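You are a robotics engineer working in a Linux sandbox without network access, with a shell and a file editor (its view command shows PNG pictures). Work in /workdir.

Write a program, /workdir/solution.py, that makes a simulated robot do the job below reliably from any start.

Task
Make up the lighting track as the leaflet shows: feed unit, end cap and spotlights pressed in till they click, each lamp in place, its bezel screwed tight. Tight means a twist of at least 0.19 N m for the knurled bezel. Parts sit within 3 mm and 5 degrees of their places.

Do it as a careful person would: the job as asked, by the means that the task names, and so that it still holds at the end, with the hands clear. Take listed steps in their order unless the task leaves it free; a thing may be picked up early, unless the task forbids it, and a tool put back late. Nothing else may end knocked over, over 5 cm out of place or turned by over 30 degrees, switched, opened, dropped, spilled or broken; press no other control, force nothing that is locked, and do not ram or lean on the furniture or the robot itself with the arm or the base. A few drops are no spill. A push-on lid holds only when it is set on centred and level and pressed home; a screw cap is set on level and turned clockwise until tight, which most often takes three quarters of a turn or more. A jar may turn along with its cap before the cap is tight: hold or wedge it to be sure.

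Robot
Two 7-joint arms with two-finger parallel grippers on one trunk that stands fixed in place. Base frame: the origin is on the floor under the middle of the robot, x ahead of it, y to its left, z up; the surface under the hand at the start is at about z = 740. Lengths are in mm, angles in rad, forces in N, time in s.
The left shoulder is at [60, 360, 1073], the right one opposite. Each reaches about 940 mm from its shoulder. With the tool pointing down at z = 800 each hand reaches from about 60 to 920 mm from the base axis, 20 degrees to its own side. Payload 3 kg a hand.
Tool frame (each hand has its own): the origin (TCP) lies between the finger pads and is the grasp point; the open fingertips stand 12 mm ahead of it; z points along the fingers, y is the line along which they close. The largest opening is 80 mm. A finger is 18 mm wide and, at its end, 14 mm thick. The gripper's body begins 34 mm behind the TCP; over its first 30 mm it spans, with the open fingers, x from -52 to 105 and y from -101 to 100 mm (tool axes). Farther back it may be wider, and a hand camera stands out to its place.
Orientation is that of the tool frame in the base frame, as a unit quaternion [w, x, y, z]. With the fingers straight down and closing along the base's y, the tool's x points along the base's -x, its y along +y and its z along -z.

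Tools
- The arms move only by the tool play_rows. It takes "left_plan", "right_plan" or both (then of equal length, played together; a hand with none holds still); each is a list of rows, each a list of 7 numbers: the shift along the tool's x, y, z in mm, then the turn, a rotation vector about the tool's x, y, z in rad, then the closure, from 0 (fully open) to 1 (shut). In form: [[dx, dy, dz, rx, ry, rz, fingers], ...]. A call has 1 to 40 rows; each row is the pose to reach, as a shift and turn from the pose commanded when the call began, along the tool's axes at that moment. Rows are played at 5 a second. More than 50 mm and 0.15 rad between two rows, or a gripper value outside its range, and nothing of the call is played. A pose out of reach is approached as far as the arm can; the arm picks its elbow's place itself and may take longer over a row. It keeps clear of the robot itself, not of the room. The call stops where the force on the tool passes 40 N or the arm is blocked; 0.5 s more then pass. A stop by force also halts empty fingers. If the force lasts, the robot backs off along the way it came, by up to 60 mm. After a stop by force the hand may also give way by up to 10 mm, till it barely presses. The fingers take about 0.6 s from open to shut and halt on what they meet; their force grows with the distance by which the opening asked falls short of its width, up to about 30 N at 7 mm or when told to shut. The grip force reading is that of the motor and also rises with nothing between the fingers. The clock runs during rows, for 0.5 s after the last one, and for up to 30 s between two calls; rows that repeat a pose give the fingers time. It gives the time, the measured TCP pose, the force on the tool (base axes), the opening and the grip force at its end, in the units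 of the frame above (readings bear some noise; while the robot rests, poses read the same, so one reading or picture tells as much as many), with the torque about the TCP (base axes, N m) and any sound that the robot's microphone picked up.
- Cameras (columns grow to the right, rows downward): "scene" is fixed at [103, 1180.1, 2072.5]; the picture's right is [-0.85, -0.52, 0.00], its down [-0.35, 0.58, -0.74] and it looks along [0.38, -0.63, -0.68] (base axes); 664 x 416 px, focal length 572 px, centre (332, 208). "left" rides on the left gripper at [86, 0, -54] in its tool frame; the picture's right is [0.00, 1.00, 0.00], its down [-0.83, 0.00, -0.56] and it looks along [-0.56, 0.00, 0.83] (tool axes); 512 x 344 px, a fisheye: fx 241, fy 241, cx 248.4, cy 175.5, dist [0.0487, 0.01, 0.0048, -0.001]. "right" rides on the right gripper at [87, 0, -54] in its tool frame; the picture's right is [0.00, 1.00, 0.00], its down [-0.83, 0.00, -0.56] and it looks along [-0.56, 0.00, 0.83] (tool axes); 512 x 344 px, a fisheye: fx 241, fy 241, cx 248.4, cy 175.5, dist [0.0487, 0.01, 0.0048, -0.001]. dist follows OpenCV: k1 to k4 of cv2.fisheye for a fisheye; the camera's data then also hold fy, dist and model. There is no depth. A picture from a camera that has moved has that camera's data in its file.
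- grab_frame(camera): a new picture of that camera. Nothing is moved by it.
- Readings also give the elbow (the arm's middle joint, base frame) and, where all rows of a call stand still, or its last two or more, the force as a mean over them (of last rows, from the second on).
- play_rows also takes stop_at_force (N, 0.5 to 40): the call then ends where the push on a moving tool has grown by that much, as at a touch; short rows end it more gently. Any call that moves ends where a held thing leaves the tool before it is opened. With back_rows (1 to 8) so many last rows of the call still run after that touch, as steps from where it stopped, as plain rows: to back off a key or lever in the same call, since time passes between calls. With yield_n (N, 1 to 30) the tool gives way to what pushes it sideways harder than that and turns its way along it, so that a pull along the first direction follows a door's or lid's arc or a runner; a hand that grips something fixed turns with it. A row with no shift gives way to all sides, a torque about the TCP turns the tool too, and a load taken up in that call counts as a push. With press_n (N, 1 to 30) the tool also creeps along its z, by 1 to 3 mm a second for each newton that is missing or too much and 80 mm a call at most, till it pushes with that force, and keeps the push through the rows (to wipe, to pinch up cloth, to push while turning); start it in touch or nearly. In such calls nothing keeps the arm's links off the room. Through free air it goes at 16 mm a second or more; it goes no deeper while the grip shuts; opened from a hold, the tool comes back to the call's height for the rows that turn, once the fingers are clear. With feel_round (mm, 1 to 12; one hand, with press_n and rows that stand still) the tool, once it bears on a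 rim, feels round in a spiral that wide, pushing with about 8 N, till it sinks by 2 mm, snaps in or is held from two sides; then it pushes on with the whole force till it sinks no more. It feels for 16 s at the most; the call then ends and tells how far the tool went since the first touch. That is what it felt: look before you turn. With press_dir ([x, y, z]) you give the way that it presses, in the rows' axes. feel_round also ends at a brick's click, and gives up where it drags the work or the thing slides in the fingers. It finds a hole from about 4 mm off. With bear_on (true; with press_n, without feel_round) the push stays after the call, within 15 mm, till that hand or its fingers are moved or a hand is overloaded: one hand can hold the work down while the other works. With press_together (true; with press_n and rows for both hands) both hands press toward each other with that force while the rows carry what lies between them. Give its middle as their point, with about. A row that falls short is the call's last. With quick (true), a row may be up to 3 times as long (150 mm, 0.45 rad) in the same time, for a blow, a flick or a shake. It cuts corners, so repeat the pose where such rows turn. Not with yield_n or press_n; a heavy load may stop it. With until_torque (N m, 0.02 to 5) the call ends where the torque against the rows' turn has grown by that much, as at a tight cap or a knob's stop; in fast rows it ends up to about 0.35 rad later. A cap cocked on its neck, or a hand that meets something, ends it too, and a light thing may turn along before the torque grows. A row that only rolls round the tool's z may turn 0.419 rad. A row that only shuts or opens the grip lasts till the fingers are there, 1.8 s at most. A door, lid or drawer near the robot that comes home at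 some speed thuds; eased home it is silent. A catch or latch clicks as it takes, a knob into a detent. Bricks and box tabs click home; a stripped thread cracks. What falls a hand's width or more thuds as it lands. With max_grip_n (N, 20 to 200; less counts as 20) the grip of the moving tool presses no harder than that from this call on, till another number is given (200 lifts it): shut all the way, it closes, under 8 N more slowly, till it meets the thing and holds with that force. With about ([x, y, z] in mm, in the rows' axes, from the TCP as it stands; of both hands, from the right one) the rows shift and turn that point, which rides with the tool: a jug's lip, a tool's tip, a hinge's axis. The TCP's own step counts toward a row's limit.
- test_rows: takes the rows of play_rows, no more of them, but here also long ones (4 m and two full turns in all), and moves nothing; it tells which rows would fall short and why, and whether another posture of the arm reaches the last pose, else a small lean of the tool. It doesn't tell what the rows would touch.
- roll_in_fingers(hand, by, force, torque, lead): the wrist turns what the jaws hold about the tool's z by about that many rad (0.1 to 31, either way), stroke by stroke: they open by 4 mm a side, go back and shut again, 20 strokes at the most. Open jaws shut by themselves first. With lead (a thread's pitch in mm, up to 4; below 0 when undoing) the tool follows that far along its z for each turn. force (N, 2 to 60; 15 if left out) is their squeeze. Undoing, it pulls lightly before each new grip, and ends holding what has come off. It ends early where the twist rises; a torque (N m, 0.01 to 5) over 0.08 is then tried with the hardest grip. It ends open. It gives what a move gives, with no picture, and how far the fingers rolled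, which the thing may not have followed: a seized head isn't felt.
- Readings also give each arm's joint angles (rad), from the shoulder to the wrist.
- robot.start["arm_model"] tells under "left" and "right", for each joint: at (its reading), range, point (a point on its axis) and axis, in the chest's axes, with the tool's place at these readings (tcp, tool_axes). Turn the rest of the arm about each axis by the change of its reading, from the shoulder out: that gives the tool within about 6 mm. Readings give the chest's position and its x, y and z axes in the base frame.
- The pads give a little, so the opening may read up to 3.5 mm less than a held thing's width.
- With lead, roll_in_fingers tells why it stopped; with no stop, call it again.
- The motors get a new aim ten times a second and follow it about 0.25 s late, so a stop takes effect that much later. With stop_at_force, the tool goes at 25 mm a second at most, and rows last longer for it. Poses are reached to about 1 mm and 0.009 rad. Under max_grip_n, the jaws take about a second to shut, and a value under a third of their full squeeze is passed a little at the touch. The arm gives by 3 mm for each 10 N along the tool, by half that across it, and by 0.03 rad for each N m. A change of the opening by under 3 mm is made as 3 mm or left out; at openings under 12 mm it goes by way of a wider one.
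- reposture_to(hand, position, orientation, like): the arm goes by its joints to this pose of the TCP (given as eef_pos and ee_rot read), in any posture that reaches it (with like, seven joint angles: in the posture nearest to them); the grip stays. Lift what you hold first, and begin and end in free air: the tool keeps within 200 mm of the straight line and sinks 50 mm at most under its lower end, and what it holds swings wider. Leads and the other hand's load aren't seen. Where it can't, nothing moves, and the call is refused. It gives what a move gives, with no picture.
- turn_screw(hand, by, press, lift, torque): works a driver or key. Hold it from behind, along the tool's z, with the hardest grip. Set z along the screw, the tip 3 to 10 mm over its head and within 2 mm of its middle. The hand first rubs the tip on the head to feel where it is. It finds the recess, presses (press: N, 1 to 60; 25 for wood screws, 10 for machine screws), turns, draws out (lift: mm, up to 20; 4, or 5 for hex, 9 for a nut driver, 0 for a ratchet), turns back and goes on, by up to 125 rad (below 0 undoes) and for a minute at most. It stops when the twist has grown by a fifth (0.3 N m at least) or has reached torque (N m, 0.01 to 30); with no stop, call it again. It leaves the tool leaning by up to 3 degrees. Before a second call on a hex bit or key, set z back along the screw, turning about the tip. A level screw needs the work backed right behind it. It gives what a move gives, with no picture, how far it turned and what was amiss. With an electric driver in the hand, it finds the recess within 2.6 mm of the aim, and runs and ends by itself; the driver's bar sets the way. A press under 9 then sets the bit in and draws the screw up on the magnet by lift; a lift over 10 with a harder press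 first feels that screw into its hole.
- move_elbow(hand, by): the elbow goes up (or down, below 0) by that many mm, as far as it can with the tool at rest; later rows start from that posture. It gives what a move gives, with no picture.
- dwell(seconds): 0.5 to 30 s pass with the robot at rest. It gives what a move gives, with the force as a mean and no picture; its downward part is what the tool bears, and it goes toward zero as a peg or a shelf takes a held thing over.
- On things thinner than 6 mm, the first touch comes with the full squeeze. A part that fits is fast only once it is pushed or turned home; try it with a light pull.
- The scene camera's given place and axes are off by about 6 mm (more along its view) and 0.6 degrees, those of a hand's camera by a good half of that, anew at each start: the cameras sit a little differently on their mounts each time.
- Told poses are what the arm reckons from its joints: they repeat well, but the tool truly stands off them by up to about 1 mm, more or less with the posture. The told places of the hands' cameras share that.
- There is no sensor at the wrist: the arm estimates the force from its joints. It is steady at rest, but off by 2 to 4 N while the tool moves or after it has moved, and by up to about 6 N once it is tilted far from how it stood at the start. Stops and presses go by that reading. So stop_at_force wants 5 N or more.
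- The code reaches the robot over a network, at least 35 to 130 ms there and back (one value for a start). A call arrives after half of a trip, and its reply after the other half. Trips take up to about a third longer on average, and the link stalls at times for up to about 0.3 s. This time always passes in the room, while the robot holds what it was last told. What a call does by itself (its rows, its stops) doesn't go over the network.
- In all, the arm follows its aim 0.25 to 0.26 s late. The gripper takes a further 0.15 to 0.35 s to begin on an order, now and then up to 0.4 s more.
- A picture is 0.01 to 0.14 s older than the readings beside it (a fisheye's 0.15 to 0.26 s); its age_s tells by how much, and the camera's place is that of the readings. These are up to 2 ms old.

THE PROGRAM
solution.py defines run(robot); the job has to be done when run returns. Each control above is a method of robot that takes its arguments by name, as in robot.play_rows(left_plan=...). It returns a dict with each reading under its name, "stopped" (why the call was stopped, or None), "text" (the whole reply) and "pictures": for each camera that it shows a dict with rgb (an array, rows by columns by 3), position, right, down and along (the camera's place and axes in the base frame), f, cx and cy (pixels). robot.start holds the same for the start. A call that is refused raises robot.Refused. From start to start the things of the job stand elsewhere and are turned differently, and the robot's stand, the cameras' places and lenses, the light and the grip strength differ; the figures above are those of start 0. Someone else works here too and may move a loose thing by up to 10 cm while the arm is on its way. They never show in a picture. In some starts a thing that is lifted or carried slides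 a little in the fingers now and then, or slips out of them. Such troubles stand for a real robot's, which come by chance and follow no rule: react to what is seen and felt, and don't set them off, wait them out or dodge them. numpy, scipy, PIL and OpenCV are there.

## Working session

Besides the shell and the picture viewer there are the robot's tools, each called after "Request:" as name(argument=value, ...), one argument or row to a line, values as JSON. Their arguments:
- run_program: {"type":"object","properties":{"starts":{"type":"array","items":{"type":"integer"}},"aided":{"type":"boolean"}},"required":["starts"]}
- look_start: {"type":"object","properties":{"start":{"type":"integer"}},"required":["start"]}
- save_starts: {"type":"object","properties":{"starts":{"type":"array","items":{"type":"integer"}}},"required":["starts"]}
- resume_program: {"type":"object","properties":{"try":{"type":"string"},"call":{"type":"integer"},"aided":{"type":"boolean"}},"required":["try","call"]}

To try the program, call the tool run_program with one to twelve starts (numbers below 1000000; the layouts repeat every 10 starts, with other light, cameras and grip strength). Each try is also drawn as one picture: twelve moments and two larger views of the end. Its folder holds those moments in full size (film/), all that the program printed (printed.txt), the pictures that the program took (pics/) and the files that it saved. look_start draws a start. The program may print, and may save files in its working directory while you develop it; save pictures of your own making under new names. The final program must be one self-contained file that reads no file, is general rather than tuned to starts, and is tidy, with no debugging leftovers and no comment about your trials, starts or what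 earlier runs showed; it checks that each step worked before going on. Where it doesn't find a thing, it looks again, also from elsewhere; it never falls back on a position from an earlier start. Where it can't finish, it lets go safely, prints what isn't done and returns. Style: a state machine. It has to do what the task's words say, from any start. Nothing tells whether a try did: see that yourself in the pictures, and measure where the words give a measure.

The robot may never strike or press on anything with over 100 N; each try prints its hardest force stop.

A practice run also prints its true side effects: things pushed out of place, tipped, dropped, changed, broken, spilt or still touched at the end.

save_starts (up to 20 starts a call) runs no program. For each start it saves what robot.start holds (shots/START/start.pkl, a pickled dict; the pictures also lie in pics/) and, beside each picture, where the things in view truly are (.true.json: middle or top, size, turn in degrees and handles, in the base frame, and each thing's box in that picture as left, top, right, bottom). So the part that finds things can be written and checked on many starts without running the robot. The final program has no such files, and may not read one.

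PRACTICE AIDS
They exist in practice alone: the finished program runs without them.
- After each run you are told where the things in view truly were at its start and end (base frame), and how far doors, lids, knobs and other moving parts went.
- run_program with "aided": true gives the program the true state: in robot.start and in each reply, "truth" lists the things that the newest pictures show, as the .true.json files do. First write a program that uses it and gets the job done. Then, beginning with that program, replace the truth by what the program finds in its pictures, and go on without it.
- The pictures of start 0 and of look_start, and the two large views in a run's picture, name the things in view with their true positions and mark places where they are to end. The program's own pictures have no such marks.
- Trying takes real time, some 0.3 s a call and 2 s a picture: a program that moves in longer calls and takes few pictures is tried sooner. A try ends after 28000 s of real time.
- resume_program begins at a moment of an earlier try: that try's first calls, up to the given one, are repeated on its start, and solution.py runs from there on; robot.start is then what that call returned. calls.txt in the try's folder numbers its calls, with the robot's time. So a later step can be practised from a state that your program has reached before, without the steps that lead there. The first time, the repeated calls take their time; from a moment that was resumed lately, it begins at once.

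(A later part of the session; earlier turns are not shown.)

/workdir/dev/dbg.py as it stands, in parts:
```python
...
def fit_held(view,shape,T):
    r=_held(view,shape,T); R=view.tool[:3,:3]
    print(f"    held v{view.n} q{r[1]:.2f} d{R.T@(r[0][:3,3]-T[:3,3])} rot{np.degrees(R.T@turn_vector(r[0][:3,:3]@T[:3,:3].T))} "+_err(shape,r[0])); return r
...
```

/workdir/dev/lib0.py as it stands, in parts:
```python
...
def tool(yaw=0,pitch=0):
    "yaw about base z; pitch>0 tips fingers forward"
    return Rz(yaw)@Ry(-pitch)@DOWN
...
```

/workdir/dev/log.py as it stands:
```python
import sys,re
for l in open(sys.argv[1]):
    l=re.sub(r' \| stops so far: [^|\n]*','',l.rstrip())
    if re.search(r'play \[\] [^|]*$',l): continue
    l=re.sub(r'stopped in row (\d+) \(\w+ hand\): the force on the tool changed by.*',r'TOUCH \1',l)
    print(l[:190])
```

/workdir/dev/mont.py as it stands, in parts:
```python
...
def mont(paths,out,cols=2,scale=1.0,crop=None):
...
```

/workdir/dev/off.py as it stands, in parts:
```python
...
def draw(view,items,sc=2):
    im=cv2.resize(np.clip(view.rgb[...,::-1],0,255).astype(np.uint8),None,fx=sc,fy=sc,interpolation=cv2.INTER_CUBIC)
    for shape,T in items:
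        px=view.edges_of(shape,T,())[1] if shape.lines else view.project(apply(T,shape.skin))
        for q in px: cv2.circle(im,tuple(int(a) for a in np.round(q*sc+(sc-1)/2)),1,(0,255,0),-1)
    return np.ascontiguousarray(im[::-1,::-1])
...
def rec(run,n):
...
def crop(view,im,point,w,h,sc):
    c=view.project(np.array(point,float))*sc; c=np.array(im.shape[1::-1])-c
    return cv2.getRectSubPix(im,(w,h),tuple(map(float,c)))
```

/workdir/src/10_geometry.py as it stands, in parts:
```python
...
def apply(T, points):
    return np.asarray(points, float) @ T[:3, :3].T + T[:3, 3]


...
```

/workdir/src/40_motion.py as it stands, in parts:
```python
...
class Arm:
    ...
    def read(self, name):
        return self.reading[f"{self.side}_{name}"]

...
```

Request:
run_program(
  starts=[20,26,28,36,38,41,37,43],
  aided=true,
)

```text
start 20: the program ran to its end; ended at 1018 s after 334 calls; force stops 0; side effects: none; picture: runs/016_start20/film.png
truly, at the start (base frame, mm): lamp module middle [658.0, -233.0, 756.0], turned -94.0 degrees; lamp module middle [677.0, -299.0, 756.0], turned -120.0 degrees; lamp module middle [612.0, -40.0, 756.0], turned -120.0 degrees; track feed unit middle [815.0, 389.0, 778.0], turned -90.0 degrees; track end cap middle [697.0, -73.0, 754.0], turned -115.0 degrees; spotlight body middle [901.0, 484.0, 806.0], turned -90.0 degrees; knurled bezel middle [786.0, -325.0, 754.0], turned -93.0 degrees; spotlight body middle [815.0, 485.0, 806.0], turned -90.0 degrees; knurled bezel middle [758.0, -174.0, 754.0], turned -96.0 degrees; spotlight body middle [901.0, 388.0, 806.0], turned -90.0 degrees; knurled bezel middle [877.0, 16.0, 754.0], turned -73.0 degrees
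truly, at the end (base frame, mm): lamp module middle [725.0, 215.0, 876.0], turned -56.0 degrees; lamp module middle [725.0, 125.0, 876.0], turned -48.0 degrees; lamp module middle [726.0, 35.0, 876.0], turned -120.0 degrees; track feed unit middle [725.0, 305.0, 792.0], turned -90.0 degrees; track end cap middle [725.0, -40.0, 774.0], turned -89.0 degrees; spotlight body middle [725.0, 215.0, 820.0], turned -90.0 degrees; knurled bezel middle [725.0, 215.0, 883.0], turned -40.0 degrees; spotlight body middle [725.0, 125.0, 820.0], turned -90.0 degrees; knurled bezel middle [725.0, 125.0, 883.0], turned -80.0 degrees; spotlight body middle [725.0, 35.0, 820.0], turned -90.0 degrees; knurled bezel middle [725.0, 35.0, 883.0], turned 105.0 degrees
/workdir/runs/016_start20 undone [] setbacks {'pink lamp': 1, 'gold bezel': 2}

start 26: the program ran to its end; ended at 937 s after 292 calls; force stops 0; side effects: none; picture: runs/016_start26/film.png
truly, at the start (base frame, mm): lamp module middle [645.0, 10.0, 756.0], turned -118.0 degrees; lamp module middle [666.0, -77.0, 756.0], turned -74.0 degrees; lamp module middle [586.0, 95.0, 756.0], turned -86.0 degrees; track feed unit middle [567.0, 597.0, 778.0], turned -123.0 degrees; track end cap middle [676.0, 127.0, 754.0], turned -68.0 degrees; spotlight body middle [692.0, 631.0, 806.0], turned -123.0 degrees; knurled bezel middle [802.0, -107.0, 754.0], turned -107.0 degrees; spotlight body middle [620.0, 678.0, 806.0], turned -123.0 degrees; knurled bezel middle [743.0, -12.0, 754.0], turned -58.0 degrees; spotlight body middle [639.0, 550.0, 806.0], turned -123.0 degrees; knurled bezel middle [904.0, 197.0, 754.0], turned -115.0 degrees; slotted block middle [629.0, 614.0, 751.0], turned -123.0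 degrees
truly, at the end (base frame, mm): lamp module middle [726.0, 415.0, 876.0], turned -81.0 degrees; lamp module middle [726.0, 325.0, 876.0], turned -36.0 degrees; lamp module middle [725.0, 235.0, 876.0], turned -63.0 degrees; track feed unit middle [725.0, 505.0, 792.0], turned -90.0 degrees; track end cap middle [725.0, 160.0, 774.0], turned -90.0 degrees; spotlight body middle [725.0, 415.0, 820.0], turned -91.0 degrees; knurled bezel middle [725.0, 415.0, 883.0], turned -32.0 degrees; spotlight body middle [725.0, 325.0, 820.0], turned -91.0 degrees; knurled bezel middle [725.0, 325.0, 883.0], turned -64.0 degrees; spotlight body middle [725.0, 235.0, 820.0], turned -89.0 degrees; knurled bezel middle [725.0, 235.0, 883.0], turned -110.0 degrees; slotted block middle [629.0, 614.0, 751.0], turned -123.0 degrees
/workdir/runs/016_start26 undone [] setbacks {'feed unit': 4}

start 28: the program ran to its end; ended at 908 s after 292 calls; force stops 0; side effects: none; picture: runs/016_start28/film.png
truly, at the start (base frame, mm): lamp module middle [685.0, -201.0, 756.0], turned -66.0 degrees; lamp module middle [658.0, -278.0, 756.0], turned -71.0 degrees; lamp module middle [610.0, -134.0, 756.0], turned -73.0 degrees; track feed unit middle [727.0, 411.0, 778.0], turned -111.0 degrees; track end cap middle [830.0, 89.0, 754.0], turned -115.0 degrees; spotlight body middle [842.0, 470.0, 806.0], turned -111.0 degrees; knurled bezel middle [911.0, -151.0, 754.0], turned -127.0 degrees; spotlight body middle [761.0, 501.0, 806.0], turned -111.0 degrees; knurled bezel middle [798.0, -222.0, 754.0], turned -85.0 degrees; spotlight body middle [807.0, 380.0, 806.0], turned -111.0 degrees; knurled bezel middle [794.0, -100.0, 754.0], turned -64.0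 degrees; slotted block middle [784.0, 440.0, 751.0], turned -111.0 degrees
truly, at the end (base frame, mm): lamp module middle [725.0, 215.0, 876.0], turned -37.0 degrees; lamp module middle [724.0, 125.0, 876.0], turned -31.0 degrees; lamp module middle [725.0, 34.0, 876.0], turned -51.0 degrees; track feed unit middle [725.0, 305.0, 792.0], turned -90.0 degrees; track end cap middle [725.0, -40.0, 774.0], turned -90.0 degrees; spotlight body middle [725.0, 215.0, 820.0], turned -90.0 degrees; knurled bezel middle [725.0, 215.0, 883.0], turned 149.0 degrees; spotlight body middle [725.0, 125.0, 820.0], turned -89.0 degrees; knurled bezel middle [725.0, 125.0, 883.0], turned -55.0 degrees; spotlight body middle [725.0, 35.0, 820.0], turned -90.0 degrees; knurled bezel middle [725.0, 35.0, 883.0], turned -42.0 degrees
/workdir/runs/016_start28 undone [] setbacks {'end cap': 1}

start 36: the program ran to its end; ended at 1597 s after 437 calls; force stops 0; side effects: none; picture: runs/016_start36/film.png
truly, at the start (base frame, mm): lamp module middle [645.0, 10.0, 756.0], turned -118.0 degrees; lamp module middle [666.0, -77.0, 756.0], turned -74.0 degrees; lamp module middle [586.0, 95.0, 756.0], turned -86.0 degrees; track feed unit middle [567.0, 597.0, 778.0], turned -123.0 degrees; track end cap middle [676.0, 127.0, 754.0], turned -68.0 degrees; spotlight body middle [692.0, 631.0, 806.0], turned -123.0 degrees; knurled bezel middle [802.0, -107.0, 754.0], turned -107.0 degrees; spotlight body middle [620.0, 678.0, 806.0], turned -123.0 degrees; knurled bezel middle [743.0, -12.0, 754.0], turned -58.0 degrees; spotlight body middle [639.0, 550.0, 806.0], turned -123.0 degrees; knurled bezel middle [904.0, 197.0, 754.0], turned -115.0 degrees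; slotted block middle [629.0, 614.0, 751.0], turned -123.0 degrees
truly, at the end (base frame, mm): lamp module middle [726.0, 415.0, 876.0], turned -79.0 degrees; lamp module middle [725.0, 325.0, 876.0], turned -36.0 degrees; lamp module middle [725.0, 235.0, 876.0], turned -63.0 degrees; track feed unit middle [725.0, 505.0, 792.0], turned -90.0 degrees; track end cap middle [725.0, 161.0, 774.0], turned -89.0 degrees; spotlight body middle [725.0, 415.0, 820.0], turned -90.0 degrees; knurled bezel middle [725.0, 415.0, 883.0], turned -32.0 degrees; spotlight body middle [725.0, 325.0, 820.0], turned -90.0 degrees; knurled bezel middle [725.0, 325.0, 883.0], turned -66.0 degrees; spotlight body middle [725.0, 235.0, 820.0], turned -90.0 degrees; knurled bezel middle [725.0, 235.0, 883.0], turned -111.0 degrees; slotted block middle [629.0, 614.0, 751.0], turned -123.0 degrees
/workdir/runs/016_start36 undone [] setbacks {'feed unit': 3}

start 38: the program ran to its end; ended at 1800 s after 507 calls; force stops 0; side effects: none; picture: runs/016_start38/film.png
truly, at the start (base frame, mm): lamp module middle [685.0, -201.0, 756.0], turned -66.0 degrees; lamp module middle [658.0, -278.0, 756.0], turned -70.0 degrees; lamp module middle [610.0, -134.0, 756.0], turned -73.0 degrees; track feed unit middle [727.0, 411.0, 778.0], turned -111.0 degrees; track end cap middle [830.0, 89.0, 754.0], turned -115.0 degrees; spotlight body middle [842.0, 470.0, 806.0], turned -111.0 degrees; knurled bezel middle [911.0, -151.0, 754.0], turned -127.0 degrees; spotlight body middle [761.0, 501.0, 806.0], turned -111.0 degrees; knurled bezel middle [798.0, -221.0, 754.0], turned -85.0 degrees; spotlight body middle [807.0, 380.0, 806.0], turned -111.0 degrees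; knurled bezel middle [794.0, -100.0, 754.0], turned -64.0 degrees
truly, at the end (base frame, mm): lamp module middle [726.0, 215.0, 876.0], turned -41.0 degrees; lamp module middle [724.0, 125.0, 876.0], turned -26.0 degrees; lamp module middle [610.0, -134.0, 756.0], turned -73.0 degrees; track feed unit middle [725.0, 305.0, 792.0], turned -90.0 degrees; track end cap middle [725.0, -40.0, 774.0], turned -90.0 degrees; spotlight body middle [725.0, 215.0, 820.0], turned -90.0 degrees; knurled bezel middle [725.0, 215.0, 883.0], turned 78.0 degrees; spotlight body middle [725.0, 125.0, 820.0], turned -90.0 degrees; knurled bezel middle [725.0, 125.0, 883.0], turned -40.0 degrees; spotlight body middle [879.0, 291.0, 766.0], turned -167.0 degrees; knurled bezel middle [794.0, -100.0, 754.0], turned -64.0 degrees
/workdir/runs/016_start38 undone ['gold spotlight', 'green lamp', 'gold bezel'] setbacks {'end cap': 3, 'black spotlight': 1, 'gold spotlight': 12, 'orange lamp': 1}

start 41: the program ran to its end; ended at 879 s after 278 calls; force stops 0; side effects: none; picture: runs/016_start41/film.png
truly, at the start (base frame, mm): lamp module middle [594.0, -140.0, 756.0], turned -64.0 degrees; lamp module middle [701.0, -229.0, 756.0], turned -83.0 degrees; lamp module middle [675.0, -68.0, 756.0], turned -63.0 degrees; track feed unit middle [684.0, 442.0, 778.0], turned -70.0 degrees; track end cap middle [841.0, -5.0, 754.0], turned -113.0 degrees; spotlight body middle [731.0, 562.0, 806.0], turned -70.0 degrees; knurled bezel middle [728.0, -318.0, 754.0], turned -88.0 degrees; spotlight body middle [651.0, 532.0, 806.0], turned -70.0 degrees; knurled bezel middle [703.0, -146.0, 754.0], turned -74.0 degrees; spotlight body middle [765.0,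 472.0, 806.0], turned -70.0 degrees; knurled bezel middle [808.0, -136.0, 754.0], turned -75.0 degrees
truly, at the end (base frame, mm): lamp module middle [725.0, 215.0, 876.0], turned -35.0 degrees; lamp module middle [725.0, 126.0, 876.0], turned -67.0 degrees; lamp module middle [725.0, 35.0, 876.0], turned -85.0 degrees; track feed unit middle [725.0, 305.0, 792.0], turned -90.0 degrees; track end cap middle [725.0, -40.0, 774.0], turned -91.0 degrees; spotlight body middle [725.0, 215.0, 820.0], turned -90.0 degrees; knurled bezel middle [725.0, 215.0, 883.0], turned -34.0 degrees; spotlight body middle [725.0, 125.0, 820.0], turned -91.0 degrees; knurled bezel middle [725.0, 125.0, 883.0], turned -67.0 degrees; spotlight body middle [725.0, 35.0, 820.0], turned -90.0 degrees; knurled bezel middle [725.0, 35.0, 883.0], turned -59.0 degrees; slotted block middle [708.0, 502.0, 751.0], turned -69.0 degrees
/workdir/runs/016_start41 undone [] setbacks {'gold spotlight': 1}

start 37: the program ran to its end; ended at 885 s after 279 calls; force stops 0; side effects: none; picture: runs/016_start37/film.png
truly, at the start (base frame, mm): lamp module middle [607.0, -138.0, 756.0], turned -53.0 degrees; lamp module middle [601.0, -281.0, 756.0], turned -68.0 degrees; lamp module middle [681.0, -122.0, 756.0], turned -66.0 degrees; track feed unit middle [822.0, 433.0, 778.0], turned -105.0 degrees; track end cap middle [823.0, 5.0, 754.0], turned -103.0 degrees; spotlight body middle [931.0, 503.0, 806.0], turned -105.0 degrees; knurled bezel middle [799.0, -312.0, 754.0], turned -71.0 degrees; spotlight body middle [848.0, 526.0, 806.0], turned -105.0 degrees; knurled bezel middle [757.0, -213.0, 754.0], turned -71.0 degrees; spotlight body middle [905.0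, 410.0, 806.0], turned -105.0 degrees; knurled bezel middle [767.0, -92.0, 754.0], turned -78.0 degrees
truly, at the end (base frame, mm): lamp module middle [726.0, 215.0, 876.0], turned -23.0 degrees; lamp module middle [724.0, 125.0, 876.0], turned -31.0 degrees; lamp module middle [725.0, 35.0, 876.0], turned -60.0 degrees; track feed unit middle [725.0, 305.0, 792.0], turned -90.0 degrees; track end cap middle [725.0, -40.0, 774.0], turned -90.0 degrees; spotlight body middle [725.0, 215.0, 820.0], turned -90.0 degrees; knurled bezel middle [725.0, 215.0, 883.0], turned -19.0 degrees; spotlight body middle [725.0, 125.0, 820.0], turned -90.0 degrees; knurled bezel middle [725.0, 125.0, 883.0], turned -54.0 degrees; spotlight body middle [725.0, 35.0, 820.0], turned -90.0 degrees; knurled bezel middle [725.0, 35.0, 883.0], turned -26.0 degrees
/workdir/runs/016_start37 undone [] setbacks {'black spotlight': 1}

start 43: the program ran to its end; ended at 867 s after 274 calls; force stops 0; side effects: none; picture: runs/016_start43/film.png
truly, at the start (base frame, mm): lamp module middle [647.0, -26.0, 756.0], turned -82.0 degrees; lamp module middle [667.0, -141.0, 756.0], turned -62.0 degrees; lamp module middle [725.0, -48.0, 756.0], turned -76.0 degrees; track feed unit middle [681.0, 528.0, 778.0], turned -53.0 degrees; track end cap middle [809.0, 129.0, 754.0], turned -83.0 degrees; spotlight body middle [692.0, 657.0, 806.0], turned -53.0 degrees; knurled bezel middle [808.0, -204.0, 754.0], turned -79.0 degrees; spotlight body middle [623.0, 605.0, 806.0], turned -53.0 degrees; knurled bezel middle [803.0, -100.0, 754.0], turned -59.0 degrees; spotlight body middle [750.0, 580.0, 806.0], turned -53.0 degrees; knurled bezel middle [817.0, -5.0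, 754.0], turned -88.0 degrees; leaflet middle [1000.0, 279.0, 873.0], turned -107.0 degrees
truly, at the end (base frame, mm): lamp module middle [725.0, 314.0, 876.0], turned -60.0 degrees; lamp module middle [725.0, 225.0, 876.0], turned -33.0 degrees; lamp module middle [726.0, 135.0, 876.0], turned -61.0 degrees; track feed unit middle [725.0, 405.0, 792.0], turned -90.0 degrees; track end cap middle [725.0, 60.0, 774.0], turned -90.0 degrees; spotlight body middle [725.0, 315.0, 820.0], turned -90.0 degrees; knurled bezel middle [725.0, 315.0, 883.0], turned -66.0 degrees; spotlight body middle [725.0, 225.0, 820.0], turned -90.0 degrees; knurled bezel middle [725.0, 225.0, 883.0], turned -51.0 degrees; spotlight body middle [725.0, 135.0, 820.0], turned -90.0 degrees; knurled bezel middle [725.0, 135.0, 883.0], turned -143.0 degrees; slotted block middle [687.0, 592.0, 751.0], turned -53.0 degrees
/workdir/runs/016_start43 undone [] setbacks {'black bezel': 1}
```

```bash
cd /workdir; cp -r src src_v2; cat /tmp/neg.txt | cut -c1-120; cat > dev/sb.sh <<'E'
#!/bin/bash
# setbacks and searches of runs
for r in "$@"; do echo "== $r"; python3 /workdir/dev/log.py $r/log.txt | grep -E "^[a-z]+ [a-z]+: |^track|examine|FORCED|Error|test |^real|out of reach|heard: (pop|crack|thud)" | cut -c1-175; done
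E
chmod +x dev/sb.sh; dev/sb.sh runs/016_*
```

```text
32:16 feed unit       | white spotlight 0.21 | white bezel 0.20 | black bezel 0.20
32:37 gold spotlight  | black bezel 0.18 | white bezel 0.31 | end cap 0.22
32:58 green lamp      | white spotlight 0.25 | white bezel 0.27 | black bezel 0.17
32:79 white bezel     | feed unit 0.24 | white spotlight 0.20 | black bezel 0.17
33:23 end cap         | white spotlight 0.32 | white bezel 0.23 | black spotlight 0.28
33:44 black spotlight | white bezel 0.34 | feed unit 0.34 | black bezel 0.44
33:65 pink lamp       | black bezel 0.24 | white spotlight 0.12 | black spotlight 0.28
33:86 gold bezel      | white bezel 0.35 | black bezel 0.17 | feed unit 0.40
34:30 white spotlight | black bezel 0.18 | white bezel 0.45 | end cap 0.21
34:51 orange lamp     | black bezel 0.19 | white bezel 0.15 | end cap 0.23
34:74 black bezel     | black spotlight 0.25 | end cap 0.40 | white spotlight 0.21
35:16 feed unit       | white spotlight 0.36 | end cap 0.18 | black spotlight 0.18
35:37 black spotlight | black bezel 0.24 | feed unit 0.23 | white bezel 0.20
35:58 pink lamp       | white spotlight 0.22 | feed unit 0.18 | black spotlight 0.24
35:79 black bezel     | feed unit 0.36 | white bezel 0.34 | black spotlight 0.21
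31:38 green lamp      | white spotlight 0.16 | black bezel 0.21 | feed unit 0.19
31:59 black bezel     | feed unit 0.21 | white spotlight 0.19 | end cap 0.42
36:19 end cap         | white spotlight 0.19 | feed unit 0.20 | black spotlight 0.22
36:40 white spotlight | black bezel 0.21 | black spotlight 0.22 | feed unit 0.30
36:61 orange lamp     | black bezel 0.22 | black spotlight 0.33 | end cap 0.25
36:83 gold bezel      | feed unit 0.23 | black bezel 0.10 | white bezel 0.24
38:31 white spotlight | white bezel 0.40 | black bezel 0.38 | end cap 0.30
38:52 green lamp      | black bezel 0.20 | feed unit 0.25 | white bezel 0.25
38:73 gold bezel      | white spotlight 0.19 | black spotlight 0.17 | feed unit 0.26
39:16 feed unit       | black spotlight 0.24 | black bezel 0.20 | white bezel 0.30
39:37 black spotlight | end cap 0.28 | feed unit 0.22 | black bezel 0.35
39:58 green lamp      | white spotlight 0.23 | black spotlight 0.20 | feed unit 0.20
39:79 white bezel     | feed unit 0.21 | black bezel 0.26 | white spotlight 0.22
37:43 green lamp      | white spotlight 0.16 | end cap 0.15 | black spotlight 0.20
37:64 white bezel     | feed unit 0.23 | white spotlight 0.28 | black bezel 0.22
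40:40 pink lamp       | white bezel 0.22 | feed unit 0.10 | black spotlight 0.13
40:61 black bezel     | black spotlight 0.23 | feed unit 0.29 | end cap 0.43
== runs/016_start20
gold bezel: it has slipped out of the fingers
    examine gold bezel v21-24 near[868.  40. 765.] q0.88 [876.4  36.8 754.3] err[-2.6 -0.2  0.3] tilt1.6/0 cpu12
    test left hand would fall short: row 13, 14 (row 13: joint 5, 6 at its end (1 is at the shoulder); short by 1.0 mm and 2.094 rad; another posture of the arm reaches the la
gold bezel: the arm can't take the grasp
pink lamp: it has slipped out of the fingers
    examine pink lamp v44-47 near[ 564. -112.  765.] q0.93 [ 564.7 -110.8  757.2] err[-1.3 -0.8  1.2] tilt0.8/0 cpu8
real 2144 cpu 308 pictures 69
== runs/016_start26
feed unit: no grasp is in reach and clear
    examine feed unit v14-17 near[576. 600. 765.] q0.84 [567.7 597.8 778.5] err[0.7 0.8 0.5] yaw0.1 tilt0.2/0 cpu26
feed unit: no grasp is in reach and clear
    examine feed unit v19-22 near[576. 600. 765.] q0.84 [567.6 597.7 778.3] err[0.6 0.7 0.3] yaw-0.1 tilt0.3/0 cpu29
feed unit: it doesn't click
feed unit: it doesn't click
real 1905 cpu 241 pictures 64
== runs/016_start28
end cap: it has slipped out of the fingers
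    examine end cap v18-21 near[788.  40. 765.] q0.87 [789.5  39.4 754.6] err[-0.5 -0.6  0.6] yaw-1.0 tilt0.5/0 cpu42
real 2048 cpu 304 pictures 62
== runs/016_start36
feed unit: it has slipped out of the fingers
    examine feed unit v15-18 near[808. 204. 765.] q0.23 [719.8 221.2 920.4] err[ 168.8 -220.8  162.4] yaw0.7 tilt134.9/90 cpu23
    examine feed unit v19-22 near[540. 440. 765.] q0.80 [552.8 443.  758.5] err[1.8 1.  0.5] yaw0.7 tilt89.5/90 cpu23
    examine feed unit v26-29 near[768. 620. 765.] q0.33 [834.9 599.4 904.2] err[271.9 220.4 146.2] yaw-27.3 tilt105.4/90 cpu22
    examine feed unit v30-33 near[804. 164. 765.] q0.29 [720.1 196.2 921.7] err[ 157.1 -182.8  163.7] yaw-23.5 tilt101.3/90 cpu19
    examine feed unit v34-37 near[561.2 379.8 765. ] q0.79 [564.6 379.6 758.2] err[1.6 0.6 0.2] yaw0.1 tilt90.1/90 cpu20
feed unit: it has slipped out of the fingers
    examine feed unit v41-44 near[772. 624. 765.] q0.31 [857.3 618.3 900. ] err[347.3 236.3 142. ] yaw-29.7 tilt103.6/90 cpu25
    examine feed unit v45-48 near[804. 164. 765.] q0.25 [725.2 191.9 914. ] err[ 215.2 -190.1  156. ] yaw-53.7 tilt103.9/90 cpu22
    examine feed unit v49-52 near[559.9 379.4 765. ] q0.79 [509.8 382.7 758. ] err[-0.2  0.7  0. ] yaw0.6 tilt91.7/90 cpu22
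feed unit: it has slipped out of the fingers
    examine feed unit v55-58 near[804. 148. 765.] q0.23 [712.5 194.3 915.3] err[ 300.5 -171.7  157.3] yaw-14.1 tilt154.8/90 cpu21
    examine feed unit v59-62 near[668. 220. 765.] q0.20 [583.  256.  885.3] err[ 171.  -110.   127.3] yaw15.8 tilt105.9/90 cpu25
    examine feed unit v63-65 near[511.5 386.1 765. ] q0.66 [413.1 366.6 758.4] err[1.1 0.6 0.4] yaw0.9 tilt90.1/90 cpu20
    examine feed unit v67-70 near[ 684. -400.  765.] q0.17 [ 680.9 -410.1  754.2] err[ 268.9 -776.1   -3.8] yaw71.0 tilt93.1/90 cpu22
    examine feed unit v71-74 near[ 984. -400.  765.] q0.25 [1001.2 -433.   785.4] err[ 589.2 -799.    27.4] yaw-21.2 tilt153.5/90 cpu26
    examine feed unit v76-77 near[1020.  736.  765.] q0.07 [972.4 695.3 789.1] err[560.4 329.3  31.1] yaw-83.4 tilt78.7/90 cpu10
    examine feed unit v79-81 near[ 488. -408.  765.] q0.22 [ 489.4 -495.3  810.3] err[  77.4 -861.3   52.3] yaw-29.3 tilt173.7/90 cpu17
real 3908 cpu 1258 pictures 121
== runs/016_start37
black spotlight: it isn't where it was
    examine black spotlight v27-30 near[1000.  512.  765.] q0.79 [931.4 502.2 806. ] err[ 0.4 -0.8 -0. ] yaw-0.8 tilt0.5/0 cpu36
real 1739 cpu 208 pictures 58
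== runs/016_start38
end cap: it is stuck 9 mm over its seat
end cap: it is stuck 10 mm over its seat
    examine end cap v21-24 near[576.   0. 765.] q0.87 [575.6  -1.3 753.6] err[-0.4 -0.3 -0.4] yaw-0.6 tilt0.9/0 cpu42
end cap: it doesn't show on its seat
    examine end cap v29-32 near[848. 264. 765.] q0.21 [899.9 256.8 879.1] err[174.9 296.8 105.1] yaw-168.7 tilt105.7/0 cpu75
    examine end cap v33-36 near[768. 196. 765.] q0.17 [761.1 199.1 889.4] err[ 36.1 239.1 115.4] yaw-13.6 tilt83.4/0 cpu66
    examine end cap v37-40 near[724.4 -38.4 765. ] q0.71 [724.3 -38.6 773.2] err[-0.7  1.4 -0.8] yaw0.6 tilt1.8/0 cpu60
    examine end cap v42-45 near[ 976. -400.  765.] q0.02 [ 933.  -448.7  761.4] err[ 208.  -408.7  -12.6] yaw-115.5 tilt104.5/0 cpu40
    examine end cap v46-49 near[964. 120. 765.] q0.00 [918.   74.3 756.7] err[193.  114.3 -17.3] yaw88.0 tilt66.4/0 cpu38
gold spotlight: it has slipped out of the fingers
    examine gold spotlight v60-63 near[884. 276. 765.] q0.86 [879.6 290.2 764.4] err[ 0.6 -0.8 -1.6] yaw0.5 tilt90.0/90 cpu25
black spotlight: it has slipped out of the fingers
    examine black spotlight v66-69 near[904. 472. 765.] q0.76 [840.9 468.5 806.1] err[ 0.9 -0.5  0.1] yaw0.8 tilt0.3/0 cpu26
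gold spotlight: no grasp is in reach and clear
    examine gold spotlight v74-77 near[884. 276. 765.] q0.86 [879.6 290.1 764.5] err[ 0.6 -0.9 -1.5] yaw0.2 tilt90.0/90 cpu26
gold spotlight: no grasp is in reach and clear
    examine gold spotlight v79-82 near[884. 276. 765.] q0.86 [879.5 290.1 764.6] err[ 0.5 -0.9 -1.4] yaw0.2 tilt89.8/90 cpu24
orange lamp: the fingers closed to 0 mm
gold spotlight: no grasp is in reach and clear
    examine gold spotlight v106-109 near[884. 276. 765.] q0.85 [879.7 290.  764.8] err[ 0.7 -1.  -1.2] yaw0.1 tilt89.9/90 cpu25
gold spotlight: no grasp is in reach and clear
    examine gold spotlight v111-114 near[884. 276. 765.] q0.87 [879.7 290.2 764.7] err[ 0.7 -0.8 -1.3] yaw0.1 tilt89.6/90 cpu25
gold spotlight: no grasp is in reach and clear
    examine gold spotlight v116-119 near[884. 276. 765.] q0.86 [879.7 290.1 764.7] err[ 0.7 -0.9 -1.3] yaw0.4 tilt90.1/90 cpu24
gold spotlight: no grasp is in reach and clear
    examine gold spotlight v121-124 near[884. 276. 765.] q0.86 [879.6 290.1 765. ] err[ 0.6 -0.9 -1. ] yaw0.3 tilt90.0/90 cpu26
gold spotlight: no grasp is in reach and clear
    examine gold spotlight v126-129 near[884. 276. 765.] q0.86 [879.6 290.  764.7] err[ 0.6 -1.  -1.3] yaw0.2 tilt89.9/90 cpu25
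gold spotlight: no grasp is in reach and clear
    examine gold spotlight v131-134 near[884. 276. 765.] q0.86 [879.7 290.2 764.8] err[ 0.7 -0.8 -1.2] yaw0.3 tilt89.9/90 cpu29
gold spotlight: no grasp is in reach and clear
    examine gold spotlight v136-139 near[884. 276. 765.] q0.86 [879.6 290.2 764.5] err[ 0.6 -0.8 -1.5] yaw0.0 tilt89.6/90 cpu30
gold spotlight: no grasp is in reach and clear
    examine gold spotlight v141-144 near[884. 276. 765.] q0.87 [879.4 290.  764.7] err[ 0.4 -1.  -1.3] yaw0.2 tilt89.7/90 cpu27
gold spotlight: no grasp is in reach and clear
real 3452 cpu 862 pictures 145
== runs/016_start41
gold spotlight: it has slipped out of the fingers
    examine gold spotlight v24-27 near[792. 472. 765.] q0.88 [764.4 470.4 806.1] err[-0.6 -1.6  0.1] yaw-0.3 tilt0.1/0 cpu39
real 1729 cpu 211 pictures 58
== runs/016_start43
black bezel: it has slipped out of the fingers
    examine black bezel v39-42 near[ 808. -196.  765.] q0.78 [ 811.5 -196.2  754.2] err[ 0.5 -1.2  0.2] tilt0.3/0 cpu14
real 1462 cpu 136 pictures 58
```

```bash
cd /workdir; python3 dev/log.py runs/016_start26/log.txt | grep -A32 "APPROACH feed" | cut -c1-170 | head -60; python3 dev/log.py runs/016_start26/log.txt | grep "APPROACH" | cut -c1-150
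```

```text
APPROACH feed unit #241 t831.3 left seat at[567.6 597.6 762.3] c0.56 z18 w35.4 tilt0.01/0.00 roll-2.6/-1.8 up1.00/1.00 cpu236
    judge feed unit v57 q0.94 d[-0.  -0.1  0. ] err[0.6 0.5 0.3] yaw0.0 tilt0.3/0
  grip #244
    #246 l play [8.0] z780.9 F[-0.9, 0.1, 2.8] Mz0.09 w51.7 g0.1
    width 35.7 force 43.7 hold[-4.9 -0.  18.5]
  carry #247
  insert #248
    held v58 q0.73 d[0.4 0.4 3. ] rot[-0.1  5.4  1.1] err[ 0.6 -1.  -2.9] yaw-1.2 tilt5.1/0
    fit insert v58 q0.71 d[0.4 0.5 0.1] rot[-0. -0.  0.] at[726.  350.7 739.7]
    #252 l play [6.0] z800.0 F[0.0, 1.2, -0.5] Mz0.16 w35.7 g43.7 | TOUCH 11
    #253 l play [6.0] z797.9 F[-0.7, 1.8, 1.2] Mz-0.05 w35.7 g44.1 | TOUCH 4
    #254 l play [6.0] z798.1 F[-1.3, 1.5, 2.0] Mz0.0 w35.7 g44.0 | TOUCH 3
  press #254
    #255 l play [26.0] z797.1 F[-4.9, 1.4, 3.5] Mz-0.01 w35.7 g43.7 | TOUCH 11
    #256 l play [32.0] z796.7 F[-2.6, 0.3, 4.1] Mz-0.08 w35.3 g43.9 | TOUCH 12
    #257 l play [10.0] z801.0 F[-3.7, 0.6, 0.4] Mz0.0 w35.3 g44.1
feed unit: it doesn't click
  recover #257
  carry #258
  insert #259
    held v59 q0.79 d[ 0.1 -0.1 -0.6] rot[ 0.  -0.  -0.3] err[ 0.3 -0.6 -2.8] yaw-0.8 tilt5.0/2
    fit insert v59 q0.73 d[0.2 0.3 0.1] rot[ 0.  0. -0.] at[725.8 350.4 739.7]
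    #264 l play [6.0] z796.8 F[-1.3, -0.7, 1.1] Mz0.11 w35.3 g44.1 | TOUCH 13
    #265 l play [6.0] z796.6 F[-1.1, -0.5, 1.8] Mz0.15 w35.3 g43.8 | TOUCH 4
  press #265
    #266 l play [26.0] z796.4 F[-2.6, 0.3, 5.9] Mz-0.01 w35.3 g44.3 | TOUCH 11
    #267 l play [32.0] z795.7 F[-5.6, -0.3, 5.2] Mz-0.04 w35.3 g44.3 | TOUCH 13
    #268 l play [10.0] z799.5 F[-4.1, -0.6, -0.2] Mz-0.04 w35.3 g44.4
feed unit: it doesn't click
  recover #268
  carry #269
  set_down #270
    held v60 q0.93 d[ 0.2  0.  -0.1] rot[ 0.  -0.1 -0.2] err[ 0.4 -1.  -2.3] yaw-0.2 tilt0.8/2
--
APPROACH feed unit #275 t901.4 left seat at[560.1 360.4 756.4] c0.47 z18 w35.4 tilt0.02/0.00 roll-1.6/-1.8 up1.00/1.00 cpu239
    judge feed unit v61 q0.88 d[0.1 1.  0. ] err[0.2 0.1 0.4] yaw0.1 tilt0.9/0
  grip #278
    #280 l play [8.0] z774.4 F[-0.7, 0.8, 1.9] Mz0.12 w51.7 g0.0
    width 35.3 force 43.5 hold[-5.1 -0.1 18. ]
  carry #281
  insert #282
    held v62 q0.73 d[-1.8  0.1  1.9] rot[ 0.1 -3.1  0.8] err[ 0.2 -0.6 -1.4] yaw-0.7 tilt2.8/1
    fit insert v62 q0.82 d[-0.2  0.2 -0. ] rot[-0.  0. -0.] at[725.5 350.4 739.6]
    #285 l play [6.0] z803.2 F[0.6, -0.2, -1.0] Mz0.15 w35.3 g44.1 | TOUCH 9
    #286 l play [6.0] z803.1 F[0.6, 0.3, -1.0] Mz0.23 w35.3 g44.2 | TOUCH 3
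    #287 l play [14.0] z796.5 F[-2.0, -2.3, 7.9] Mz0.05 w35.3 g43.7
  press #287
    #288 l play [26.0] z794.9 F[-3.2, -1.9, 4.0] Mz0.11 w35.3 g43.2 | heard: snap | TOUCH 11
  check #289
    fit check v63 q0.87 d[ 0.4 -0.5  0.3] rot[-0.1  0.   0.3] err[ 0.6 -0.  -0.6] yaw0.4 tilt0.3/0
  finish #291
The track is made up.
real 1905 cpu 241 pictures 64
APPROACH end cap #52 t202.7 left seat at[672.5 125.2 755. ] c0.13 z14 w30.6 tilt0.00/0.00 roll0.7/0.3 up1.00/1.00 cpu160
APPROACH gold bezel #66 t256.4 left [540.1 240. ] at[900.  194.1 740. ] c3.21 z20 w56.0 tilt0.39/0.40 roll0.1/-0.0 up1.00/1.00 cpu201
APPROACH black spotlight #78 t311.7 left seat at[688.8 623.8 762. ] c0.10 z81 w52.0 tilt0.00/0.00 roll-0.2/0.7 up1.00/1.00 cpu207
APPROACH gold spotlight #95 t348.5 left seat at[639.4 550.8 762. ] c0.11 z81 w52.0 tilt0.00/0.00 roll-0.6/0.4 up1.00/1.00 cpu210
APPROACH white spotlight #112 t381.8 left seat at[619.3 677.2 762. ] c0.12 z81 w52.0 tilt0.00/0.00 roll-0.2/1.0 up1.00/1.00 cpu213
APPROACH orange lamp #128 t415.7 left seat at[645.4  10.3 740. ] c0.01 z26 w38.0 tilt0.00/0.00 roll0.0/0.0 up1.00/1.00 cpu216
APPROACH pink lamp #141 t444.1 left seat at[662.7 -80.5 740. ] c0.01 z26 w38.0 tilt0.00/0.00 roll-0.0/0.1 up1.00/1.00 cpu219
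APPROACH green lamp #154 t472.1 left seat at[586.1  95.9 740. ] c0.02 z26 w38.0 tilt0.00/0.01 roll-0.1/0.1 up1.00/1.00 cpu221
APPROACH gold bezel #168 t495.3 left seat at[539.9 239.5 740.1] c0.02 z18 w56.0 tilt0.00/0.01 roll-0.0/0.1 up1.00/1.00 cpu225
APPROACH white bezel #188 t589.7 left seat at[743.7 -12.4 740. ] c0.24 z18 w56.0 tilt0.00/0.00 roll-0.0/-0.6 up1.00/1.00 cpu228
APPROACH black bezel #207 t697.5 right [680.1  -0. ] at[ 802.6 -106.5  740. ] c1.82 z18 w56.0 tilt0.08/0.08 roll0.1/-0.0 up1.00/1.00 cpu231
APPROACH black bezel #220 t728.5 left seat at[680.1   0.3 740.1] c0.07 z18 w56.0 tilt0.00/0.00 roll0.0/0.6 up1.00/1.00 cpu233
APPROACH feed unit #241 t831.3 left seat at[567.6 597.6 762.3] c0.56 z18 w35.4 tilt0.01/0.00 roll-2.6/-1.8 up1.00/1.00 cpu236
APPROACH feed unit #275 t901.4 left seat at[560.1 360.4 756.4] c0.47 z18 w35.4 tilt0.02/0.00 roll-1.6/-1.8 up1.00/1.00 cpu239
```

```bash
cd /workdir; python3 dev/log.py runs/016_start36/log.txt | sed -n '8,85p' | grep -v examine | cut -c1-170
```

```text
APPROACH feed unit #30 t90.9 left [500.1 420. ] at[570.1 601.4 762. ] c3.68 z46 w17.5 tilt0.16/0.16 roll-0.5/0.4 up1.00/1.00 cpu56
    judge feed unit v13 q0.80 d[-2.2 -3.7  0. ] err[0.8 0.8 0. ] yaw-0.4 tilt0.0/0
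  grip #33
    #35 l play [8.0] z808.6 F[1.6, -1.0, 0.0] Mz0.03 w33.8 g0.1
    width 17.2 force 33.2 hold[ 2.3 -0.  46.8]
  carry #36
    #37 l play [] z847.8 F[0.9, -0.8, 0.1] Mz0.01 w0.0 g25.5 | stopped in row 13 (left hand): the held thing left the tool; the commanded pose is now the measured one
feed unit: it has slipped out of the fingers
  recover #37
  search #39
APPROACH feed unit #59 t212.1 left [544. 380.] at[536.9 444.2 758.3] c8.15 z18 w73.4 tilt0.01/0.00 roll-0.2/-0.0 up0.01/0.00 cpu676
    judge feed unit v23 q0.75 d[-0.1  0.5  0. ] err[1.7 1.  0.5] yaw-0.8 tilt89.5/90
  grip #62
    #64 l play [8.0] z758.4 F[2.1, 0.0, 0.3] Mz0.15 w79.5 g0.0
    width 73.7 force 33.0 hold[17.6  0.1  0. ]
  carry #65
  set_down #66
    held v24 q0.72 d[-3.2 -0.1 -8. ] rot[-0.3 22.  -1. ] err[3.4 0.1 2.5] yaw0.2 tilt111.8/90
    #68 l play [6.0] z762.6 F[1.9, -0.4, 2.2] Mz0.12 w73.7 g32.9 | TOUCH 22
    #69 l play [6.0] z762.8 F[2.5, -0.9, 1.3] Mz-0.01 w73.7 g32.9 | TOUCH 3
  search #71
APPROACH feed unit #100 t378.6 left [560.1 380. ] at[548.7 380.1 758.2] c6.09 z26 w73.4 tilt0.94/0.63 roll-0.1/-0.0 up-0.00/1.00 cpu815
    judge feed unit v38 q0.76 d[0.3 0.7 0. ] err[1.9 1.1 0.2] yaw-0.6 tilt90.1/90
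  grip #103
    #105 l play [8.0] z770.6 F[0.3, 1.9, 1.5] Mz-0.12 w80.0 g0.1
    width 73.5 force 33.1 hold[ 4.9 -0.1 28. ]
  carry #106
  set_down #107
    held v39 q0.80 d[-3.9  0.6 -2.8] rot[  0.1 -13.8   0.1] err[-3.   0.2  5.8] yaw-1.0 tilt14.2/1
    #109 l play [6.0] z818.3 F[3.8, 0.1, 2.4] Mz0.03 w23.9 g0.1 | stopped in row 5 (left hand): the held thing left the tool; the commanded pose is now the measured one
feed unit: it has slipped out of the fingers
  recover #109
  search #111
APPROACH feed unit #140 t554.6 left [520.1 400. ] at[525.8 383.7 758.5] c6.18 z25 w73.4 tilt0.50/1.10 roll0.0/-0.1 up-0.03/1.00 cpu961
    judge feed unit v53 q0.78 d[-2.3 -0.8  0. ] err[-2.5  0.4  0. ] yaw-1.3 tilt91.7/90
  grip #143
    #145 l play [8.0] z765.6 F[3.4, -0.8, 1.7] Mz0.05 w79.9 g0.0
    width 73.7 force 33.2 hold[-19.5  -0.   18.6]
  carry #146
    #147 l play [] z835.0 F[1.8, -0.8, 0.6] Mz0.16 w23.6 g0.1 | stopped in row 11 (left hand): the held thing left the tool; the commanded pose is now the measured one
feed unit: it has slipped out of the fingers
  recover #147
  search #149
APPROACH feed unit #214 t886.9 left [560.1 380. ] at[398.  361.4 758.4] c6.16 z26 w73.4 tilt0.94/0.63 roll0.3/-0.0 up-0.00/1.00 cpu1194
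    judge feed unit v82 q0.67 d[-0.1  0.7  0. ] err[1.1 1.  0.4] yaw-0.2 tilt90.1/90
  grip #218
    #220 l play [8.0] z771.0 F[1.6, 1.9, 2.0] Mz0.0 w79.5 g0.0
    width 73.5 force 32.6 hold[ 5.1 -0.2 28.5]
  carry #221
  set_down #222
    held v83 q0.74 d[ 1.6  0.3 -0.5] rot[ 0.   0.  -0.4] err[-1.5  0.5  1.3] yaw-0.8 tilt1.0/1
    #224 l play [6.0] z783.5 F[2.2, -1.2, 2.9] Mz0.08 w73.5 g32.4 | TOUCH 24
    #225 l play [6.0] z783.5 F[2.4, -1.8, 2.5] Mz0.08 w73.5 g33.1 | TOUCH 3
APPROACH feed unit #227 t951.0 left seat at[559.8 380.2 756. ] c0.88 z20 w35.4 tilt0.08/0.08 roll1.6/1.4 up1.00/1.00 cpu1199
    judge feed unit v84 q0.95 d[2.5 1.3 0. ] err[0.3 1.5 0. ] yaw-0.1 tilt0.2/0
    judge gold spotlight v84 q0.07 d[-3.4  6.1  0. ] err[-1.   8.3  0. ] yaw0.1 tilt0.0/0
    find gold spotlight v84 False
  grip #230
    #232 l play [8.0] z776.5 F[0.9, -0.1, -0.1] Mz-0.06 w51.0 g0.1
    width 35.8 force 33.3 hold[-10.8   0.   21.4]
  carry #233
  insert #234
    held v85 q0.75 d[ 0.5  0.1 -0.4] rot[-0.   0.   0.2] err[-0.   0.9  0.3] yaw0.2 tilt0.2/0
```

```bash
cd /workdir; for r in runs/016_*; do python3 dev/log.py $r/log.txt | awk -v r=${r: -2} '/^APPROACH/{a=$0} /left the tool/{sub(/at\[[^]]*\]/,"",a); split($0,b,"|"); print r, substr(a,10,105), "\n     ", b[1], substr(b[2] b[3],1,40)}'; done | cut -c1-140; cat > /tmp/q.py <<'E'
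exec(open('/workdir/dev/off.py').read())
ims=[]
for run,n in (('016_start26',58),('016_start26',62),('016_start36',24),('016_start36',39)):
    v,r,S=rec(run,n); p=r['P']; tool=v.tool; T0=tool@r['hold']
    B,q=fit_held(v,p.shape,T0)
    ims.append(crop(v,draw(v,[],2),apply(T0,p.shape.centre),520,400,2))
    for T in (T0,B): ims.append(crop(v,draw(v,[(p.shape,T)],2),apply(T0,p.shape.centre),520,400,2))
mont(ims,'/workdir/v/a.png',3,1)
E
python3 /tmp/q.py
```

```text
20 gold bezel #62 t157.8 left [540. 100.]  c4.94 z26 w56.0 tilt0.63/0.63 roll-3.1/-0.0 up1.00/1.00 cpu224 
          #71 l play [] z835.8 F[2.3, 1.1, -0.7] Mz-0.03 w29.9 g0.1   stopped in row 6 (left hand): the held 
20 pink lamp #176 t480.9 left seat  c0.02 z26 w38.0 tilt0.00/0.00 roll-0.1/-0.0 up1.00/1.00 cpu279 
          #184 l play [] z863.4 F[0.8, 0.6, -1.5] Mz0.01 w0.0 g23.8   stopped in row 5 (left hand): the held 
28 end cap #45 t124.8 left seat  c0.74 z14 w30.6 tilt0.16/0.16 roll-0.1/0.5 up1.00/1.00 cpu33 
          #52 l play [] z825.4 F[0.0, 0.1, -1.0] Mz0.03 w0.0 g23.6   stopped in row 9 (left hand): the held 
36 feed unit #30 t90.9 left [500.1 420. ]  c3.68 z46 w17.5 tilt0.16/0.16 roll-0.5/0.4 up1.00/1.00 cpu56 
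          #37 l play [] z847.8 F[0.9, -0.8, 0.1] Mz0.01 w0.0 g25.5   stopped in row 13 (left hand): the held
36 feed unit #100 t378.6 left [560.1 380. ]  c6.09 z26 w73.4 tilt0.94/0.63 roll-0.1/-0.0 up-0.00/1.00 cpu815 
          #109 l play [6.0] z818.3 F[3.8, 0.1, 2.4] Mz0.03 w23.9 g0.1   stopped in row 5 (left hand): the held 
36 feed unit #140 t554.6 left [520.1 400. ]  c6.18 z25 w73.4 tilt0.50/1.10 roll0.0/-0.1 up-0.03/1.00 cpu961 
          #147 l play [] z835.0 F[1.8, -0.8, 0.6] Mz0.16 w23.6 g0.1   stopped in row 11 (left hand): the held
38 gold spotlight #192 t684.0 left seat  c0.13 z81 w52.0 tilt0.00/0.00 roll-1.1/-0.2 up1.00/1.00 cpu510 
          #199 l play [] z992.8 F[-0.6, -1.5, -0.6] Mz0.03 w7.5 g0.0   stopped in row 7 (left hand): the held 
38 black spotlight #211 t724.0 left seat  c0.33 z81 w52.0 tilt0.08/0.08 roll0.3/1.0 up1.00/1.00 cpu536 
          #218 l play [] z942.0 F[-0.3, -0.6, 0.3] Mz-0.06 w41.5 g0.1   stopped in row 6 (left hand): the held 
41 gold spotlight #80 t233.3 left seat  c0.07 z81 w52.0 tilt0.00/0.00 roll-0.5/-0.2 up1.00/1.00 cpu134 
          #87 l play [] z929.2 F[-0.2, -0.2, 0.0] Mz0.04 w0.0 g19.7   stopped in row 5 (left hand): the held 
43 black bezel #151 t363.5 right [640. -80.]  c1.54 z18 w56.0 tilt0.00/0.00 roll0.2/-0.1 up1.00/1.00 cpu97 
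          #159 r play [] z812.0 F[0.5, -1.0, -0.4] Mz0.13 w20.7 g0.1   stopped in row 5 (right hand): the held
```

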